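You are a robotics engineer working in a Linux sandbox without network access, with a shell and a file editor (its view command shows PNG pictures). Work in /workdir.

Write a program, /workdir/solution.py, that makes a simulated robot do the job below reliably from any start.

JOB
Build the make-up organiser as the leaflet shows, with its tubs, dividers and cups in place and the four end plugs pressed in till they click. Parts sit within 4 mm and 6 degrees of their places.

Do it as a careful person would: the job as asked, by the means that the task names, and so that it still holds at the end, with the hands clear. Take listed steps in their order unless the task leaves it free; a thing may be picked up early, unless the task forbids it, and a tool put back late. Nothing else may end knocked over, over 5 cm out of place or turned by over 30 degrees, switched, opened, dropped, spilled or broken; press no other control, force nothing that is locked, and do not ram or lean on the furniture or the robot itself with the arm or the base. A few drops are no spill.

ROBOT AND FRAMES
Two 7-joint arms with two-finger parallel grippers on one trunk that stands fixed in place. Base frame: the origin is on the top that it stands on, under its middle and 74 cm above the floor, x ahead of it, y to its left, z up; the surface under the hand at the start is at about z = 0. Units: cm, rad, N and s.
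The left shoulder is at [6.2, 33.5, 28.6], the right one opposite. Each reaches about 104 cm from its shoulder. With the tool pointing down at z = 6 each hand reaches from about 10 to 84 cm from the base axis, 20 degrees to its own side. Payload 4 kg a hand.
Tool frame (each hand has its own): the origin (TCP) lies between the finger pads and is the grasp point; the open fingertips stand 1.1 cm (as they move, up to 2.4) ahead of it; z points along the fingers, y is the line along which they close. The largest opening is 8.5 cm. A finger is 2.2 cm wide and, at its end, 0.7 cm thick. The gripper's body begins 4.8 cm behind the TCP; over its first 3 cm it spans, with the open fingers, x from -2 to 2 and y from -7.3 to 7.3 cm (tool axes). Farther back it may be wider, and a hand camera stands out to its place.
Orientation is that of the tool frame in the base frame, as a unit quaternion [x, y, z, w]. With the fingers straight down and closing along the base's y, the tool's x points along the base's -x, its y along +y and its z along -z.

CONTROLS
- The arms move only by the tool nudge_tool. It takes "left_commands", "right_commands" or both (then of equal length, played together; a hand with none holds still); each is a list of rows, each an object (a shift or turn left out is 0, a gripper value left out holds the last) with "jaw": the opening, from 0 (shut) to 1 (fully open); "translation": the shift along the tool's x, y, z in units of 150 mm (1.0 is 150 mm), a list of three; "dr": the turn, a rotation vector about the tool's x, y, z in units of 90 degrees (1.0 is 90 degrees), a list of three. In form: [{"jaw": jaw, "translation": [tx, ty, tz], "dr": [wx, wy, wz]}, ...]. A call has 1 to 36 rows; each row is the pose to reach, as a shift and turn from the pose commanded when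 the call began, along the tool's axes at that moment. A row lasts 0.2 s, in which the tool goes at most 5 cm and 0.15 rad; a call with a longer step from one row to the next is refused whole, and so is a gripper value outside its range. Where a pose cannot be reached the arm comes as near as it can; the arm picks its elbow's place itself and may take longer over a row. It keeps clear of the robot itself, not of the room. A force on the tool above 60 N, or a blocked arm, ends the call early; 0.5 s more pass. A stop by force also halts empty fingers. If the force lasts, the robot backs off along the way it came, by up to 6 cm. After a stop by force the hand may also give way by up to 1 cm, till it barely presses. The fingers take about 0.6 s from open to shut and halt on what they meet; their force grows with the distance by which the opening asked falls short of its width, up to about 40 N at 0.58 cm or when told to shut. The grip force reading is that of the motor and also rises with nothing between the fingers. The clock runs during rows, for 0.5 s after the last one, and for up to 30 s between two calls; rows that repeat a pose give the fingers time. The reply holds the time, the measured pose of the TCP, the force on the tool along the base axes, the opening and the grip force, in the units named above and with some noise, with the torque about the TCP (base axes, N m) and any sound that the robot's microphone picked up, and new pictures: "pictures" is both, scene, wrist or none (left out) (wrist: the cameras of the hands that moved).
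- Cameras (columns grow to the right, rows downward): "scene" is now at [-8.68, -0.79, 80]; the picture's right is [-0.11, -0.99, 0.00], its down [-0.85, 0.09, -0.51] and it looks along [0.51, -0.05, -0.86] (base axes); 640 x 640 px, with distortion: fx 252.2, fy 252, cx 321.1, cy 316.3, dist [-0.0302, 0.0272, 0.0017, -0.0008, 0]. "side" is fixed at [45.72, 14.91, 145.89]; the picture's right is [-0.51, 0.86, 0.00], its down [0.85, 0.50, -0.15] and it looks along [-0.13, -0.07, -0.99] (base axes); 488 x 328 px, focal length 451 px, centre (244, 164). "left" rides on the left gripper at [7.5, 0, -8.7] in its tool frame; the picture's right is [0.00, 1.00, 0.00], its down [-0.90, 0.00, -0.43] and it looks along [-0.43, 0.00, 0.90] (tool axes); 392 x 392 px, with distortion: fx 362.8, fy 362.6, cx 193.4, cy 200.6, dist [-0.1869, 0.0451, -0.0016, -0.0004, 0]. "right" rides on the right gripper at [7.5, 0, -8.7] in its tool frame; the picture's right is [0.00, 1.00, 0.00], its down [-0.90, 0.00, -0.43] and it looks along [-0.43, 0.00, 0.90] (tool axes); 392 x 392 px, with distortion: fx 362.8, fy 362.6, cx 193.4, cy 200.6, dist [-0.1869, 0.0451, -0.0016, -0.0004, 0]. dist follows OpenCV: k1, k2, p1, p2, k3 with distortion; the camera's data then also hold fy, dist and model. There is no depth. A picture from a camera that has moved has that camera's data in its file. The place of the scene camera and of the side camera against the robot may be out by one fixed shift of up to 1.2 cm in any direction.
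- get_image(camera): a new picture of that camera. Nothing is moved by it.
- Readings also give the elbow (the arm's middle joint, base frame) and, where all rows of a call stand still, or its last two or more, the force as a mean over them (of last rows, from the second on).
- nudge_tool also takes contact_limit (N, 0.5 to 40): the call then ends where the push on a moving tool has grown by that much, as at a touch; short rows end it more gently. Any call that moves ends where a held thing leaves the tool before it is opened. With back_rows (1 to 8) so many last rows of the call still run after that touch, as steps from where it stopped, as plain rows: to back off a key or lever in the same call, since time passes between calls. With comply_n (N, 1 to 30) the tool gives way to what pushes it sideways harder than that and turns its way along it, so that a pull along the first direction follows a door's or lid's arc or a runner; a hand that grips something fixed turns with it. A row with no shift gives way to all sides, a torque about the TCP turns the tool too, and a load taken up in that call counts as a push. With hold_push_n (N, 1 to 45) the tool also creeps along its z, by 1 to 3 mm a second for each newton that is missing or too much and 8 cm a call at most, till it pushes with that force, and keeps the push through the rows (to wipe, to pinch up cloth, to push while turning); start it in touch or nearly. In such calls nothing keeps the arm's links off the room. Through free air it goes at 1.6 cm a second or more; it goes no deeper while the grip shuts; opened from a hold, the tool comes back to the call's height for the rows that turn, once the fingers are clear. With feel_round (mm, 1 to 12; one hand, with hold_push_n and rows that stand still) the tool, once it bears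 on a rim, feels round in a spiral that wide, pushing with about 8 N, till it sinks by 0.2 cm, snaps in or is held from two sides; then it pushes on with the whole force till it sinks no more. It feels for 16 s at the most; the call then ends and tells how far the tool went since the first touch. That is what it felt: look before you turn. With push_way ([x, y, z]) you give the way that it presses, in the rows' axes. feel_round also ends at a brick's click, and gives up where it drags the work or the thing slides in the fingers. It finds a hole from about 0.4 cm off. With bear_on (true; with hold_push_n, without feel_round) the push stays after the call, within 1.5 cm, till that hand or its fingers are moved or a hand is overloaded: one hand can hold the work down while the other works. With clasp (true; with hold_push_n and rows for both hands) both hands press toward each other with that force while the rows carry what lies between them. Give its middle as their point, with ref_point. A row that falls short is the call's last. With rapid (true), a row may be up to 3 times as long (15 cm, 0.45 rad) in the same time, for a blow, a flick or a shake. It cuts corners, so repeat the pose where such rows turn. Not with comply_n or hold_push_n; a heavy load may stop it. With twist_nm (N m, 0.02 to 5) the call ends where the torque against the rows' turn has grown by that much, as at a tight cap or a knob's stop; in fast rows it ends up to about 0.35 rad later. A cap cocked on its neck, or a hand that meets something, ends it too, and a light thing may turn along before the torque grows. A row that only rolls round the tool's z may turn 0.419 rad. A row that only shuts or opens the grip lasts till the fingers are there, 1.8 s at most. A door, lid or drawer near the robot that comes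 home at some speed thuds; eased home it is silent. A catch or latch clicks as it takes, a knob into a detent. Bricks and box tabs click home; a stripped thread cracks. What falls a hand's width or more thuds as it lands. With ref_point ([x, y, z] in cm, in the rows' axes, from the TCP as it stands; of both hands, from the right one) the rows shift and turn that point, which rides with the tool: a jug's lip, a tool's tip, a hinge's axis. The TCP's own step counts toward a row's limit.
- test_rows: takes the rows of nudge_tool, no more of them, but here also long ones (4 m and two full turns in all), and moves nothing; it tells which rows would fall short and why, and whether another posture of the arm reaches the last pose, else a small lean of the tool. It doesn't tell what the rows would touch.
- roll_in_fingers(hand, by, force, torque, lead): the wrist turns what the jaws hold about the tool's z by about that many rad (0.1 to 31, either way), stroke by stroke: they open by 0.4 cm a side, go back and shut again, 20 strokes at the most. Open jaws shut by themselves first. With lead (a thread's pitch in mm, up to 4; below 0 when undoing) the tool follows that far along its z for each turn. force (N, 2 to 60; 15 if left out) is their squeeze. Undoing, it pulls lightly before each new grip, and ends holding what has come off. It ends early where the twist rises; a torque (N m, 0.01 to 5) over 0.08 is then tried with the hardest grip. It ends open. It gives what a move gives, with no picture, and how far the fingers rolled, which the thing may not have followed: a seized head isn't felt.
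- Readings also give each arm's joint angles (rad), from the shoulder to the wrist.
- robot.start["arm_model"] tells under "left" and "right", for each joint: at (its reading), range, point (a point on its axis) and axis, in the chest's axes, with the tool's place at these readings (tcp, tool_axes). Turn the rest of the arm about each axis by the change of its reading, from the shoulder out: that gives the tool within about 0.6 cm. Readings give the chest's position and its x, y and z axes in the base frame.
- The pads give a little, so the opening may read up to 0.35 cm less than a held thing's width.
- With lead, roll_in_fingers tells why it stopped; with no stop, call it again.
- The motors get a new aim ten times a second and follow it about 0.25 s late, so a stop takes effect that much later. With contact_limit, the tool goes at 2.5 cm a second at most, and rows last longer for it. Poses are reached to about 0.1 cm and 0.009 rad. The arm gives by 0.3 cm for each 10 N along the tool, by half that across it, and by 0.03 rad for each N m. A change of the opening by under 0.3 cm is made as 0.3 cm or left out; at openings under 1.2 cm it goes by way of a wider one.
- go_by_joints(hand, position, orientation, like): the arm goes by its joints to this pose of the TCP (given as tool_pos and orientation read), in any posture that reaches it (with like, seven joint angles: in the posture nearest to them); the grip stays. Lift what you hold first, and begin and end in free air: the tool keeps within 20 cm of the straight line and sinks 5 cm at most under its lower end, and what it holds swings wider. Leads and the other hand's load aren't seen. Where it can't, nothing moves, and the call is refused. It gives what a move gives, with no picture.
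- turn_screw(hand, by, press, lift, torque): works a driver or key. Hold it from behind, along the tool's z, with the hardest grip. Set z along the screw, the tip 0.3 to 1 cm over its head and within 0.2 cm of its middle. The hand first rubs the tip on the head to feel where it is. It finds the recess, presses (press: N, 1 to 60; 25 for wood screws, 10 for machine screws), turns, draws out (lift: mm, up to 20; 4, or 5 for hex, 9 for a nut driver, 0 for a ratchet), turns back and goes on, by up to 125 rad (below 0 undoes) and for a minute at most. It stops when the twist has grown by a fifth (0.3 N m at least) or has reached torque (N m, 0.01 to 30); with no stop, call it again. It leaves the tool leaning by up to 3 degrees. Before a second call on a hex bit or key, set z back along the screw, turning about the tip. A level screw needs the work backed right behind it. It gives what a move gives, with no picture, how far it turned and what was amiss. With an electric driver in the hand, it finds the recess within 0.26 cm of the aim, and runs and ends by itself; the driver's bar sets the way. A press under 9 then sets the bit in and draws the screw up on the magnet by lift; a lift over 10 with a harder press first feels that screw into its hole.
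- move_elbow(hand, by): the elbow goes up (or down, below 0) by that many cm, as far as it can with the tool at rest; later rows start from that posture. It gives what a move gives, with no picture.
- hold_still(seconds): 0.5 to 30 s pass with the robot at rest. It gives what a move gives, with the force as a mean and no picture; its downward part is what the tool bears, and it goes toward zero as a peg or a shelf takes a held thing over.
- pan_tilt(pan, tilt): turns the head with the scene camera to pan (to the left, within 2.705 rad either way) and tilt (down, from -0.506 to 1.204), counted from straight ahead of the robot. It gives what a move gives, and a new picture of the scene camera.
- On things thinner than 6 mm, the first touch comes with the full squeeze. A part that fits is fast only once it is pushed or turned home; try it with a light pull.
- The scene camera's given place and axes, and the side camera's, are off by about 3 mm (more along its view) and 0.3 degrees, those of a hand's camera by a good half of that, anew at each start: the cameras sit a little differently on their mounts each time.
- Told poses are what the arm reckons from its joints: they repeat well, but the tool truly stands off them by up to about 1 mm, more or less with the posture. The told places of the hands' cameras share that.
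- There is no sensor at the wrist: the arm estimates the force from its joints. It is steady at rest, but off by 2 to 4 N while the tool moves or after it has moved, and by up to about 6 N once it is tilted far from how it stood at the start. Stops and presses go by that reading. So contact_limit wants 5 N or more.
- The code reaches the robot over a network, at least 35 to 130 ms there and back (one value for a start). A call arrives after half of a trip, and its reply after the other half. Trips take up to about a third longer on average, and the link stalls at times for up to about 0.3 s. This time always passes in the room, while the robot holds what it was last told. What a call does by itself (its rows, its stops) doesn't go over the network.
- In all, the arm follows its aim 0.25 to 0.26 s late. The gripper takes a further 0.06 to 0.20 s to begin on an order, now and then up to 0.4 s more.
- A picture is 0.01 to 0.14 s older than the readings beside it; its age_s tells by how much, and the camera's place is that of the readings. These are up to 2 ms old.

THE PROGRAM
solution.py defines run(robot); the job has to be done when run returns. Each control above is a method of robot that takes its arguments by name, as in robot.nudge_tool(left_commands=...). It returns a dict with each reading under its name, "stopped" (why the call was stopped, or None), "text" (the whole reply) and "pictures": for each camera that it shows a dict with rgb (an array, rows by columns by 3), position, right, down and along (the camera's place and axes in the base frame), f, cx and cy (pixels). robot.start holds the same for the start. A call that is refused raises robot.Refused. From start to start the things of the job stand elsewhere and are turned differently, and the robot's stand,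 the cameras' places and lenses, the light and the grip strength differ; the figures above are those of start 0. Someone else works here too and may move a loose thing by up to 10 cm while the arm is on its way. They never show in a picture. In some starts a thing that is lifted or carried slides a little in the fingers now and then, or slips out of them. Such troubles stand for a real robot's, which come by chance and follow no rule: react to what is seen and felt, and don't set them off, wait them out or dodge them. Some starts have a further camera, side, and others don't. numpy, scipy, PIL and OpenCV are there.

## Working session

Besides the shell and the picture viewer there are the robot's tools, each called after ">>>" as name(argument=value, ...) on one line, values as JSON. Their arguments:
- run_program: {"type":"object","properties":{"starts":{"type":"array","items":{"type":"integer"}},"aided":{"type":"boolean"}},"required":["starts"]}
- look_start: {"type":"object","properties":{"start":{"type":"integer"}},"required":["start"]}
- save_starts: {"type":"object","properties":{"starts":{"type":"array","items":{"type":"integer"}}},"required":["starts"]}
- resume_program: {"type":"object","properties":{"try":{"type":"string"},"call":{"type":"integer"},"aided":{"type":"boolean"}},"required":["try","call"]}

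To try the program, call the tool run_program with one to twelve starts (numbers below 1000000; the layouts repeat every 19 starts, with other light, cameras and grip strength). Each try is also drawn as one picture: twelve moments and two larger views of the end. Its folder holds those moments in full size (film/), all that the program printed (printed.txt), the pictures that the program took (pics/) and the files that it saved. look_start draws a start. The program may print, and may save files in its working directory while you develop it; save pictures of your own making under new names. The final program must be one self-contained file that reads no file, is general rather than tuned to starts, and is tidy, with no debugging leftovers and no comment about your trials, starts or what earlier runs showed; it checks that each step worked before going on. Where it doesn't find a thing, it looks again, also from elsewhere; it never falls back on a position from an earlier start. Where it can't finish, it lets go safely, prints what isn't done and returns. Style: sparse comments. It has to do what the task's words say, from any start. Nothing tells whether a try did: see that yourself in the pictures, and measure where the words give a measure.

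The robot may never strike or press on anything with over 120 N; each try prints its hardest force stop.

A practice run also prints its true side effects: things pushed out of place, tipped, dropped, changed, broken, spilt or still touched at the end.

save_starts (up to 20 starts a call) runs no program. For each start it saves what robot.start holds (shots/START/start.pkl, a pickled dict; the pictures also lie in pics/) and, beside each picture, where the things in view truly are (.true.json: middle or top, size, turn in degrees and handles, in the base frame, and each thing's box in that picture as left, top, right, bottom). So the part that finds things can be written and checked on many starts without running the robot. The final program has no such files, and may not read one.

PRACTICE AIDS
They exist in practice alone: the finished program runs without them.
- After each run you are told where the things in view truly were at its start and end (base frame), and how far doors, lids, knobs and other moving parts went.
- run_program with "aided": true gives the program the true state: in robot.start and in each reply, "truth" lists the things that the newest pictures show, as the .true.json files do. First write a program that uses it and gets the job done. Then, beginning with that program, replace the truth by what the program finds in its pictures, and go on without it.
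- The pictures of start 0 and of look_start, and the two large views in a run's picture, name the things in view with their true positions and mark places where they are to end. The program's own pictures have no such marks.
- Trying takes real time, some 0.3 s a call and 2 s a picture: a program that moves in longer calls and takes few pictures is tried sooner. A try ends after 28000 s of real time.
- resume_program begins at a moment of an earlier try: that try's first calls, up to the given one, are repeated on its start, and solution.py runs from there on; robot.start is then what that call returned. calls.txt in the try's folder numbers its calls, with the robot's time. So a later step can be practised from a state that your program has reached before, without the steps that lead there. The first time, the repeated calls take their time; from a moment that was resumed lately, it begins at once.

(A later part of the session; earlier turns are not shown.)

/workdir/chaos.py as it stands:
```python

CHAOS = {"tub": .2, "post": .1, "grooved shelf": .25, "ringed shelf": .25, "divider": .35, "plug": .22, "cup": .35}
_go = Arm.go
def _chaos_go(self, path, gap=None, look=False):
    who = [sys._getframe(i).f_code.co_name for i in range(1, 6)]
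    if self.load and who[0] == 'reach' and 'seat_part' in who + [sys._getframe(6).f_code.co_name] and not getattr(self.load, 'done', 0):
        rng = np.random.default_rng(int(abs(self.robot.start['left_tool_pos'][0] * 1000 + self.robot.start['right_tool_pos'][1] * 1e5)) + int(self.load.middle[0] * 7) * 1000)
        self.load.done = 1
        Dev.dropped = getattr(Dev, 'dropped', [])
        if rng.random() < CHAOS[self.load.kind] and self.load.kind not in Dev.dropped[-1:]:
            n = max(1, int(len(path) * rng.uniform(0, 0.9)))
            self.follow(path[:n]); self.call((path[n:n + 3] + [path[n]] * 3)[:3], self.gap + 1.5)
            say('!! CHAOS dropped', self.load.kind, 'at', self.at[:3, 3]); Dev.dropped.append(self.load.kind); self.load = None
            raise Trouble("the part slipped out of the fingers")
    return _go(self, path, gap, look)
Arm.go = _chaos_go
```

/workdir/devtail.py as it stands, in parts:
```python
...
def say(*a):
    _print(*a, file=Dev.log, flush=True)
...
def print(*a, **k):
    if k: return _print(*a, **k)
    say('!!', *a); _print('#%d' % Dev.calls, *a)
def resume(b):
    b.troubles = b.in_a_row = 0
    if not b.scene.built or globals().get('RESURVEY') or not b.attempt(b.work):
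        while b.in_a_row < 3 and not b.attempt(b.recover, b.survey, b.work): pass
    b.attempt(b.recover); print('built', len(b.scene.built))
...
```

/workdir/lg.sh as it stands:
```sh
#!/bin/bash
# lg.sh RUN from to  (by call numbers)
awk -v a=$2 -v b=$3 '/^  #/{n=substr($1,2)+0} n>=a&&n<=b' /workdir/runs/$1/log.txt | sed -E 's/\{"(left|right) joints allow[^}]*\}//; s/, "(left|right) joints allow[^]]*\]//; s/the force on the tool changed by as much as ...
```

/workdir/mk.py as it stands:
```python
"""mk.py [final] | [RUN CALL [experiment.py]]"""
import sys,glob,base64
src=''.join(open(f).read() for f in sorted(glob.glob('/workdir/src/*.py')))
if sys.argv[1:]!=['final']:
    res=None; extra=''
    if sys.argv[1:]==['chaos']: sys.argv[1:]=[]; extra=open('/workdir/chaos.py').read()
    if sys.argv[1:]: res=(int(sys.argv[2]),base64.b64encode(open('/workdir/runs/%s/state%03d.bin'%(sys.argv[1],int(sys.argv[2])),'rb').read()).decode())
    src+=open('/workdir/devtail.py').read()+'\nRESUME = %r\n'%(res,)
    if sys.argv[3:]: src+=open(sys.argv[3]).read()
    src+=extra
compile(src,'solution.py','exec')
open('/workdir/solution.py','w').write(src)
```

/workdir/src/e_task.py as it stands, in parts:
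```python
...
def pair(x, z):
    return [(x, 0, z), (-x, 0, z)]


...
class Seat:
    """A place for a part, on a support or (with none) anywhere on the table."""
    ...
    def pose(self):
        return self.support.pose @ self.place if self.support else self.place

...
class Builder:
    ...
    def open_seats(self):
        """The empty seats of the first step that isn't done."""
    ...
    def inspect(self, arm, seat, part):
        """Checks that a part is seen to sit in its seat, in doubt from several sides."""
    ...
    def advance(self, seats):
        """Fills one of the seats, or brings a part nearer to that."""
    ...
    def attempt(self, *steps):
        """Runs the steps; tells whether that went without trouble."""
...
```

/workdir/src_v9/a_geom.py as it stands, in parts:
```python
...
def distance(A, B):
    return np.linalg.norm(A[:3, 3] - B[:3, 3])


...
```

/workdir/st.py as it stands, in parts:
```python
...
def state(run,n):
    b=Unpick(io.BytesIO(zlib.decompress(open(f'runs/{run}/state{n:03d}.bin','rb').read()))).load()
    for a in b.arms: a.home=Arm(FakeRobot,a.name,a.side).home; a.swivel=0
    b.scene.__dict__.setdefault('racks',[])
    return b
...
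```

```bash
cd /workdir && echo 'RESURVEY = True' > rsv.py && python mk.py 046_start98 457 rsv.py
```

```text
(no output)
```

>>> resume_program(try="045_start98", call=658)

```text
start 98: the program ran to its end; ended at 1959 s after 153 calls; force stops 3, the hardest at 84 N; side effects: none; picture: runs/047_start98/film.png
truly, at the start (base frame, cm): rack base middle [34.4, 4.9, 1.3], turned 4.0 degrees; grooved shelf middle [40.7, 36.5, 2.2], turned -90.0 degrees; ringed shelf middle [45.9, -33.8, 2.0], turned -3.0 degrees; rack post middle [23.2, 32.3, 4.8], turned -90.0 degrees; rack post middle [23.2, 37.1, 4.8], turned -90.0 degrees; rack post middle [28.8, 32.3, 4.8], turned -90.0 degrees; rack post middle [28.8, 37.1, 4.8], turned -90.0 degrees; little tub middle [26.0, 43.7, 2.5], turned -90.0 degrees; brush cup middle [44.3, 19.5, 3.5], turned 77.0 degrees; shelf divider middle [26.0, 26.5, 2.6], turned -90.0 degrees; rack post middle [21.6, -29.0, 4.8], turned -90.0 degrees; rack post middle [21.7, -33.8, 4.8], turned -90.0 degrees; rack post middle [27.2, -28.9, 4.8], turned -90.0 degrees; rack post middle [27.3, -33.7, 4.8], turned -90.0 degrees; little tub middle [24.5, -40.4, 2.5], turned -90.0 degrees; brush cup middle [41.9, -16.9, 3.5], turned -90.0 degrees
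truly, at the end (base frame, cm): rack base middle [34.4, 4.8, 1.3], turned 4.0 degrees; grooved shelf middle [34.4, 4.8, 9.6], turned -176.0 degrees; ringed shelf middle [34.4, 4.9, 18.5], turned 4.0 degrees; rack post middle [44.6, 0.2, 13.9], turned 3.0 degrees; rack post middle [43.8, 10.8, 13.9], turned 59.0 degrees; rack post middle [44.5, 0.2, 5.1], turned 169.0 degrees; rack post middle [24.3, 9.5, 5.1], turned 176.0 degrees; little tub middle [38.5, 5.0, 2.8], turned -176.0 degrees; brush cup middle [30.3, 4.6, 21.6], turned 19.0 degrees; shelf divider middle [37.8, 5.0, 11.8], turned -176.0 degrees; rack post middle [24.3, 9.5, 13.9], turned 156.0 degrees; rack post middle [25.0, -1.1, 13.9], turned -121.0 degrees; rack post middle [43.8, 10.8, 5.1], turned -12.0 degrees; rack post middle [25.0, -1.1, 5.1], turned -63.0 degrees; little tub middle [30.2, 4.5, 2.8], turned -176.0 degrees; brush cup middle [38.6, 5.2, 21.6], turned 100.0 degrees
#459 Trouble: the left arm was held up: stopped in row 9 (left hand): the force on the tool passed its limit at 73 N (the readings are from after the stop); the commanded pose is now the measured one.
#460 Trouble: the left arm was held up: stopped in row 8 (left hand): the force on the tool passed its limit at 84 N (the readings are from after the stop); the commanded pose is now the measured one.
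#610 built 21
#610 calls 610 real 370 s
```

```bash
cd /workdir && python mk.py final && ./lg.sh 047_start98 457 464 230; grep -n "job\|found v\|==\|!!\|passed its limit" runs/047_start98/log.txt | cut -c1-170; python - <<'E'
from st import *
b=state('046_start98',457); print('stored aims',[a.aim[:3,3] for a in b.arms])
E
```

```text
 #458 1638/4s l n14 at [62.25 46.13 3.73] F [1. -1. 2.] gap 1.56 q3 .2 ey 42 {'row 11: the force on the tool passed its limit at 60 N (the readings are from after the stop); the commanded pose is now the measured one'}
 #459 1640/8s l n15 at [61.96 46.08 18.62] F [-12. -2. 3.] gap 1.56 q3 .3 ey 40 {'row 9: the force on the tool passed its limit at 73 N (the readings are from after the stop); the commanded pose is now the measured one'}
!! Trouble: the left arm was held up: row 9: the force on the tool passed its limit at 73 N (the readings are from after the stop); the commanded pose is now the measured one.
== recover after call 459
 #460 1642/11s l n8 at [61.94 46.56 32.23] F [-1. 1. 1.] gap 1.56 q3 .3 ey 42 {'row 8: the force on the tool passed its limit at 84 N (the readings are from after the stop); the commanded pose is now the measured one'}
!! Trouble: the left arm was held up: row 8: the force on the tool passed its limit at 84 N (the readings are from after the stop); the commanded pose is now the measured one.
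== recover after call 460
 #461 1644/14s l n3 at [61.86 46.66 36.4 ] F [2. -1. -2.] gap 1.56 q3 .3 ey 43 
 #462 1647/19s go_by l n0 at [41.92 33.01 37.02] F [. -. 2.] gap 1.56 q3 .0 ey 34 
 #463 1649/21s l n6 at [45.1 43.03 32.01] F [1. -2. 2.] gap 1.56 q3 .1 ey 35 
 #464 1653/27s l n17 at [33.24 41.44 34.47] F [2. -1. .] gap 8.52 q3 -.1 ey 33 {'heard': 'thud'}
1:== recover after call 457
2:  #458 1638/4s nudge l n14  at [62.25 46.13  3.73] F [ 1. -1.  2.] gap 1.56 q3 0.2 ey 42 {'stopped': 'stopped in row 11 (left hand): the force on the tool passed its li
3:  #459 1640/8s nudge l n15  at [61.96 46.08 18.62] F [-12.  -2.   3.] gap 1.56 q3 0.3 ey 40 {'stopped': 'stopped in row 9 (left hand): the force on the tool passed its 
4:!! Trouble: the left arm was held up: stopped in row 9 (left hand): the force on the tool passed its limit at 73 N (the readings are from after the stop); the commanded
5:== recover after call 459
6:  #460 1642/11s nudge l n8  at [61.94 46.56 32.23] F [-1.  1.  1.] gap 1.56 q3 0.3 ey 42 {'stopped': 'stopped in row 8 (left hand): the force on the tool passed its lim
7:!! Trouble: the left arm was held up: stopped in row 8 (left hand): the force on the tool passed its limit at 84 N (the readings are from after the stop); the commanded
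8:== recover after call 460
30:   found v465-479 on None:  DOUBT plu52[32.3 43.   1.7]/180 plu46[32.5 42.8  1.7]/68 plu45[32.4 42.9  1.7] plu38[32.3 42.8  1.8]/90 MISSING ['plug']
54:   found v484-502 on None: plu69[32.4 42.7  1.6]/68 DOUBT  MISSING []
55:== plug after call 502
72:   job left plu69[32.4 42.7  1.7]/68 tilt 16 in part -60 open 3.8 pick
138:== cup after call 576
139:   job right cup69[ 42.  -16.9   3.5] tilt 15 in part 15 open 6.3 pick
162:== cup after call 594
163:   job left cup72[44.4 19.6  3.5] tilt 15 in part 15 open 6.3 pick
183:== recover after call 609
185:!! built 21
186:!! calls 610 real 370 s
stored aims [array([24.44,  9.33, 27.28]), array([ 44.97, -43.  ,  32.02])]
```

```bash
cd /workdir && tail -3 runs/045_start98/calls.txt; cat runs/045_start98/pics/658_left.json | head -c 900; echo; cat runs/045_start98/pics/644_left.json | head -c 900; echo; awk 'NR>=590 && NR<=660 && $4!="nudge_tool"' runs/045_start98/calls.txt; grep -c move_elbow runs/045_start98/calls.txt; awk 'NR<=658' runs/045_start98/calls.txt | awk '{print $4}' | sort | uniq -c
```

```text
1035 2426.1 s nudge_tool
1036 2428.1 s nudge_tool
1037 2434.8 s nudge_tool
{"position": [45.08, 35.78, 18.84], "right": [0.5034, 0.8641, -0.0005], "down": [0.6037, -0.3513, 0.7156], "along": [0.6182, -0.3605, -0.6985], "f": 362.8, "cx": 193.4, "cy": 200.6, "fy": 362.6, "dist": [-0.1869, 0.0451, -0.0016, -0.0004, 0], "model": "radial", "age_s": 0.042}
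{"position": [52.19, 27.03, 21.42], "right": [-0.8662, 0.4996, -0.0009], "down": [0.4501, 0.7813, 0.4324], "along": [0.2168, 0.3742, -0.9017], "f": 362.8, "cx": 193.4, "cy": 200.6, "fy": 362.6, "dist": [-0.1869, 0.0451, -0.0016, -0.0004, 0], "model": "radial", "age_s": 0.032}
60
     10 go_by_joints
     29 move_elbow
    619 nudge_tool
```

```bash
cd /workdir && cat > rsv.py <<'E'
def experiment(b):
    global RESURVEY
    RESURVEY = True
    for a in b.arms: a.aim = a.at; say('at', a.at[:3, 3], a.gap)
    if min(a.gap for a in b.arms) > 5 or b.arms[0].gap > 5: resume(b)
E
python mk.py 046_start98 457 rsv.py
```

```text
(no output)
```

>>> resume_program(try="045_start98", call=612)

```text
start 98: the program ran to its end; ended at 1550 s after 0 calls; force stops 0; side effects: mr plug2 is still touched; picture: runs/048_start98/film.png
truly, at the start (base frame, cm): rack base middle [34.4, 4.9, 1.3], turned 4.0 degrees; grooved shelf middle [40.7, 36.5, 2.2], turned -90.0 degrees; ringed shelf middle [45.9, -33.8, 2.0], turned -3.0 degrees; rack post middle [23.2, 32.3, 4.8], turned -90.0 degrees; rack post middle [23.2, 37.1, 4.8], turned -90.0 degrees; rack post middle [28.8, 32.3, 4.8], turned -90.0 degrees; rack post middle [28.8, 37.1, 4.8], turned -90.0 degrees; little tub middle [26.0, 43.7, 2.5], turned -90.0 degrees; brush cup middle [44.3, 19.5, 3.5], turned 77.0 degrees; shelf divider middle [26.0, 26.5, 2.6], turned -90.0 degrees; rack post middle [21.6, -29.0, 4.8], turned -90.0 degrees; rack post middle [21.7, -33.8, 4.8], turned -90.0 degrees; rack post middle [27.2, -28.9, 4.8], turned -90.0 degrees; rack post middle [27.3, -33.7, 4.8], turned -90.0 degrees; little tub middle [24.5, -40.4, 2.5], turned -90.0 degrees; brush cup middle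 [41.9, -16.9, 3.5], turned -90.0 degrees
truly, at the end (base frame, cm): rack base middle [34.4, 4.8, 1.3], turned 4.0 degrees; grooved shelf middle [34.4, 4.8, 9.6], turned -176.0 degrees; ringed shelf middle [34.4, 4.8, 18.5], turned 4.0 degrees; rack post middle [44.6, 0.2, 13.9], turned 3.0 degrees; rack post middle [43.8, 10.8, 13.9], turned 59.0 degrees; rack post middle [44.5, 0.2, 5.1], turned 169.0 degrees; rack post middle [24.3, 9.5, 5.1], turned 176.0 degrees; little tub middle [38.5, 5.0, 2.8], turned -176.0 degrees; brush cup middle [44.3, 19.5, 3.5], turned 77.0 degrees; shelf divider middle [37.8, 5.0, 11.8], turned -176.0 degrees; rack post middle [24.3, 9.4, 13.9], turned 156.0 degrees; rack post middle [25.0, -1.1, 13.9], turned -121.0 degrees; rack post middle [43.8, 10.8, 5.1], turned -12.0 degrees; rack post middle [25.0, -1.1, 5.1], turned -63.0 degrees; little tub middle [30.2, 4.5, 2.8], turned -176.0 degrees; brush cup middle [41.9, -16.9, 3.5], turned -90.0 degrees
#457 calls 457 real 0 s
```

```bash
cd /workdir && cat runs/048_start98/log.txt; sed -n 596,665p runs/045_start98/calls.txt | awk 'NR>1{printf "%s:%.1f%s ",$1,$2-t,($4=="nudge_tool"?"":"*")}{t=$2}'
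```

```text
at [36.18 31.78  3.33] 2.45
at [ 45.02 -42.98  32.03] 0.0
!! calls 457 real 0 s
597:2.3 598:1.9 599:1.5 600:1.8 601:7.4 602:1.4 603:1.8 604:2.8 605:2.7 606:1.5 607:1.4 608:11.2 609:1.4 610:1.4 611:2.3 612:2.6 613:1.4 614:1.4 615:2.6 616:1.1 617:1.2 618:1.2 619:1.1 620:1.4 621:1.5 622:2.5 623:1.2 624:1.1 625:1.2 626:1.2 627:1.1 628:1.2 629:1.1 630:1.2 631:1.2 632:1.1 633:1.2 634:1.4 635:2.5 636:2.2 637:1.2 638:1.1 639:1.4 640:1.4 641:1.3 642:1.4 643:2.5 644:7.2 645:1.3 646:1.4 647:1.7 648:2.9 649:2.3 650:1.7 651:1.4 652:11.7 653:1.2 654:1.1 655:1.3 656:1.2 657:1.2 658:2.3 659:2.7 660:1.5 661:1.2 662:2.3 663:1.4 664:2.0 665:2.2 
```

>>> resume_program(try="045_start98", call=635)

```text
start 98: the program ran to its end; ended at 2051 s after 228 calls; force stops 0; side effects: none; picture: runs/049_start98/film.png
truly, at the start (base frame, cm): rack base middle [34.4, 4.9, 1.3], turned 4.0 degrees; grooved shelf middle [40.7, 36.5, 2.2], turned -90.0 degrees; ringed shelf middle [45.9, -33.8, 2.0], turned -3.0 degrees; rack post middle [23.2, 32.3, 4.8], turned -90.0 degrees; rack post middle [23.2, 37.1, 4.8], turned -90.0 degrees; rack post middle [28.8, 32.3, 4.8], turned -90.0 degrees; rack post middle [28.8, 37.1, 4.8], turned -90.0 degrees; little tub middle [26.0, 43.7, 2.5], turned -90.0 degrees; brush cup middle [44.3, 19.5, 3.5], turned 77.0 degrees; shelf divider middle [26.0, 26.5, 2.6], turned -90.0 degrees; rack post middle [21.6, -29.0, 4.8], turned -90.0 degrees; rack post middle [21.7, -33.8, 4.8], turned -90.0 degrees; rack post middle [27.2, -28.9, 4.8], turned -90.0 degrees; rack post middle [27.3, -33.7, 4.8], turned -90.0 degrees; little tub middle [24.5, -40.4, 2.5], turned -90.0 degrees; brush cup middle [41.9, -16.9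, 3.5], turned -90.0 degrees
truly, at the end (base frame, cm): rack base middle [34.4, 4.8, 1.3], turned 4.0 degrees; grooved shelf middle [34.4, 4.8, 9.6], turned -176.0 degrees; ringed shelf middle [34.4, 4.8, 18.5], turned 4.0 degrees; brush cup middle [30.3, 4.5, 21.6], turned 15.0 degrees; shelf divider middle [37.8, 5.0, 11.8], turned -176.0 degrees; rack post middle [24.3, 9.5, 13.9], turned 156.0 degrees; brush cup middle [38.6, 5.1, 21.6], turned 99.0 degrees; end plug middle [44.6, 0.2, 20.2], turned -138.0 degrees; end plug middle [24.3, 9.5, 20.2], turned 40.0 degrees; end plug middle [25.0, -1.1, 20.2], turned 150.0 degrees; end plug middle [43.9, 10.8, 20.2], turned 42.0 degrees; left rack tray middle [33.5, 32.5, 1.1], turned -90.0 degrees; right rack tray middle [31.9, -29.1, 1.1], turned -90.0 degrees; daisy t-shirt middle [28.2, 63.7, 4.4], its own corners (two of the hem, then the upper outer ends) [[29.0, 54.3, 0.3], [26.4, 64.7, 0.2], [41.1, 55.6, 1.2], [22.3, 56.8, 0.1]], the middle of its top edge [31.4, 74.7, 0.5], 12% lying open
#685 built 21
#685 calls 685 real 484 s
```

```bash
cd /workdir && grep -n "job\|found v\|==\|!!\|passed its limit\|heard" runs/049_start98/log.txt | cut -c1-190
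```

```text
3:== recover after call 457
28:   found v464-479 on None:  DOUBT plu80[36.4 31.9  1.7]/180 plu66[36.4 31.9  1.7] plu40[36.4 31.6  1.7]/68 plu33[36.7 32.1  1.7]/90 MISSING ['plug']
49:   found v485-499 on None: plu83[36.4 31.8  1.6]/180 DOUBT  MISSING []
50:== plug after call 499
51:   job left plu83[36.4 31.8  1.7]/180 tilt 45 in part -135 open 3.8 pick
137:   found v556-583 on None: plu68[54.5 30.6  1.2]/90 DOUBT  MISSING []
138:== plug after call 583
139:   job left plu68[54.5 30.6  1.3]/90 tilt 0 in part 90 open 3.8 pick
179:   found v609-621 on None: plu61[ 28.3 -18.2   1.7]/90 DOUBT  MISSING []
180:== plug after call 621
186:   job right plu61[ 28.3 -18.2   1.8]/90 tilt 30 in part -60 open 3.8 pick
217:  #650 1966/386s nudge r n3  at [25.08 -1.08 23.76] F [-1.  2. 16.] gap 0.00 q3 -0.2 ey 26 {'heard': 'snap'}
220:== cup after call 652
221:   job right cup69[ 42.  -16.9   3.5] tilt 15 in part 15 open 6.3 pick
244:== cup after call 670
245:   job left cup72[44.4 19.6  3.5] tilt 15 in part 15 open 6.3 pick
264:== recover after call 684
266:!! built 21
267:!! calls 685 real 484 s
```

```bash
cd /workdir && cat > ex8.py <<'E'
def experiment(b):
    tub, base = b.scene.built[-1], b.scene.built[0]
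    seat = min((Seat('tub', pose(p), base, .5) for p in pair(4.09, .8)), key=lambda s: distance(s.pose, tub.pose))
    def tubs():
        while b.open_seats()[0].kind == 'tub': b.advance(b.open_seats())
    if not b.attempt(lambda: b.inspect(b.arms[1], seat, tub), tubs):
        while b.in_a_row < 4 and not b.attempt(b.recover, b.survey, tubs): pass
    b.attempt(b.recover)
E
python mk.py 046_start98 135 ex8.py
```

```text
(no output)
```

>>> resume_program(try="046_start98", call=135)

```text
start 98: the program ran to its end; ended at 639 s after 104 calls; force stops 0; side effects: none; picture: runs/050_start98/film.png
truly, at the start (base frame, cm): rack base middle [34.4, 4.9, 1.3], turned 4.0 degrees; grooved shelf middle [40.7, 36.5, 2.2], turned -90.0 degrees; ringed shelf middle [45.9, -33.8, 2.0], turned -3.0 degrees; rack post middle [23.2, 32.3, 4.8], turned -90.0 degrees; rack post middle [23.2, 37.1, 4.8], turned -90.0 degrees; rack post middle [28.8, 32.3, 4.8], turned -90.0 degrees; rack post middle [28.8, 37.1, 4.8], turned -90.0 degrees; little tub middle [26.0, 43.7, 2.5], turned -90.0 degrees; brush cup middle [44.3, 19.5, 3.5], turned 77.0 degrees; shelf divider middle [26.0, 26.5, 2.6], turned -90.0 degrees; rack post middle [21.6, -29.0, 4.8], turned -90.0 degrees; rack post middle [21.7, -33.8, 4.8], turned -90.0 degrees; rack post middle [27.2, -28.9, 4.8], turned -90.0 degrees; rack post middle [27.3, -33.7, 4.8], turned -90.0 degrees; little tub middle [24.5, -40.4, 2.5], turned -90.0 degrees; brush cup middle [41.9, -16.9, 3.5], turned -90.0 degrees
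truly, at the end (base frame, cm): rack base middle [34.7, 4.9, 1.3], turned 5.0 degrees; grooved shelf middle [40.7, 36.5, 2.2], turned -90.0 degrees; ringed shelf middle [45.9, -33.8, 2.0], turned -3.0 degrees; rack post middle [23.2, 32.3, 4.8], turned -90.0 degrees; rack post middle [23.2, 37.1, 4.8], turned -90.0 degrees; rack post middle [28.8, 32.3, 4.8], turned -90.0 degrees; rack post middle [28.8, 37.1, 4.8], turned -90.0 degrees; little tub middle [30.6, 4.6, 2.8], turned -175.0 degrees; brush cup middle [44.3, 19.5, 3.5], turned 77.0 degrees; shelf divider middle [26.0, 26.5, 2.6], turned -90.0 degrees; rack post middle [21.6, -29.0, 4.8], turned -90.0 degrees; rack post middle [21.7, -33.8, 4.8], turned -90.0 degrees; rack post middle [27.2, -28.9, 4.8], turned -90.0 degrees; rack post middle [27.3, -33.7, 4.8], turned -90.0 degrees; little tub middle [38.8, 5.3, 2.8], turned 4.0 degrees; brush cup middle [41.9, -16.9, 3.5], turned -90.0 degrees
#150 Trouble: the tub doesn't sit in its place.
#239 calls 239 real 210 s
```

```bash
cd /workdir && python mk.py final; grep -n "job\|found v\|==\|!!\|passed its limit\|heard\|measure_seated" runs/050_start98/log.txt | cut -c1-190
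```

```text
3:    fit1 measure_seated v[136] d [-0.07  0.19  0.24] r [ 3.5  0.2 -0.2] s 0.76 at [30.23  5.12  1.04]
19:    fit3 measure_seated v[136, 150, 148, 145] d [0.01 0.4  0.31] r [ 2.8  0.  -0.3] s 0.76 at [30.32  5.16  1.06]
20:!! Trouble: the tub doesn't sit in its place.
21:== recover after call 150
45:   found v155-172 on None:  DOUBT tub81[30.2  5.1  3.1]/173 tub76[30.5  4.9  3.3]/7 tub75[30.7  5.1  3.2]/175 tub73[30.2  4.9  3.3]/7 MISSING ['tub']
64:   found v176-190 on None: tub79[30.4  5.1  3.1]/7 DOUBT  MISSING []
65:== tub after call 190
66:   job left tub79[30.4  5.1  3.1]/7 tilt -7 in part 0 open 1.6 pick
83:    fit8 measure_seated v[203] d [0.13 0.16 0.24] r [-3.4 -1.8  0.3] s 0.77 at [38.69  5.43  1.03]
99:    fit10 measure_seated v[217, 215, 203, 207] d [0.08 0.09 0.03] r [ 0.3 -0.4 -0.6] s 0.82 at [38.58  5.4   0.79]
100:== tub after call 217
104:   job left tub69[26.  44.1  2.5] tilt 15 in part 15 open 1.6 pick
127:    fit15 measure_seated v[238] d [0.03 0.03 0.04] r [-0.2  1.2  0.2] s 0.90 at [30.72  4.63  0.83]
128:== recover after call 238
130:!! calls 239 real 210 s
```

```bash
cd /workdir && python mk.py final && cp solution.py final_v10.py && cp -r src src_v10 && awk 'length>120' solution.py | wc -l && diff final_v9.py final_v10.py
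```

```text
0
1078a1079,1085
>     def unsink(self):
>         """Raises the small loose parts that were measured as a little sunk into the table or a tray."""
>         for part in self.loose:
>             sunk = self.grounded(part.kind, part.pose)[2, 3] - part.pose[2, 3]
>             if 0 < sunk < 0.3 and part.kind not in FLOORS:
>                 part.pose = raised(part.pose, sunk)
> 
1401c1408
<         proud = PLUG_PROUD if part.kind == "plug" else 0.2
---
>         proud, slant = PLUG_PROUD if part.kind == "plug" else 0.2, 2 if part.kind == "tub" else 5
1403c1410
<         return part.score > LIKELY and in_place and upright > np.cos(5 * DEG)
---
>         return part.score > LIKELY and in_place and upright > np.cos(slant * DEG)
1595c1602,1605
<         T, score = fit(shape, seat.pose, views, (0.2, 0.2, 0.9, 0.02, 0.02, 0.02), (0, 1, 2), cover=cover)
---
>         spread, axes = (0.2, 0.2, 0.9, 0.02, 0.02, 0.02), (0, 1, 2)
>         if seat.kind == "tub":  # it may lean on one side of its frame
>             spread, axes = (0.4, 0.4, 0.4, 0.06, 0.06, 0.03), range(6)
>         T, score = fit(shape, seat.pose, views, spread, axes, cover=cover)
1919a1930
>         self.scene.unsink()
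```

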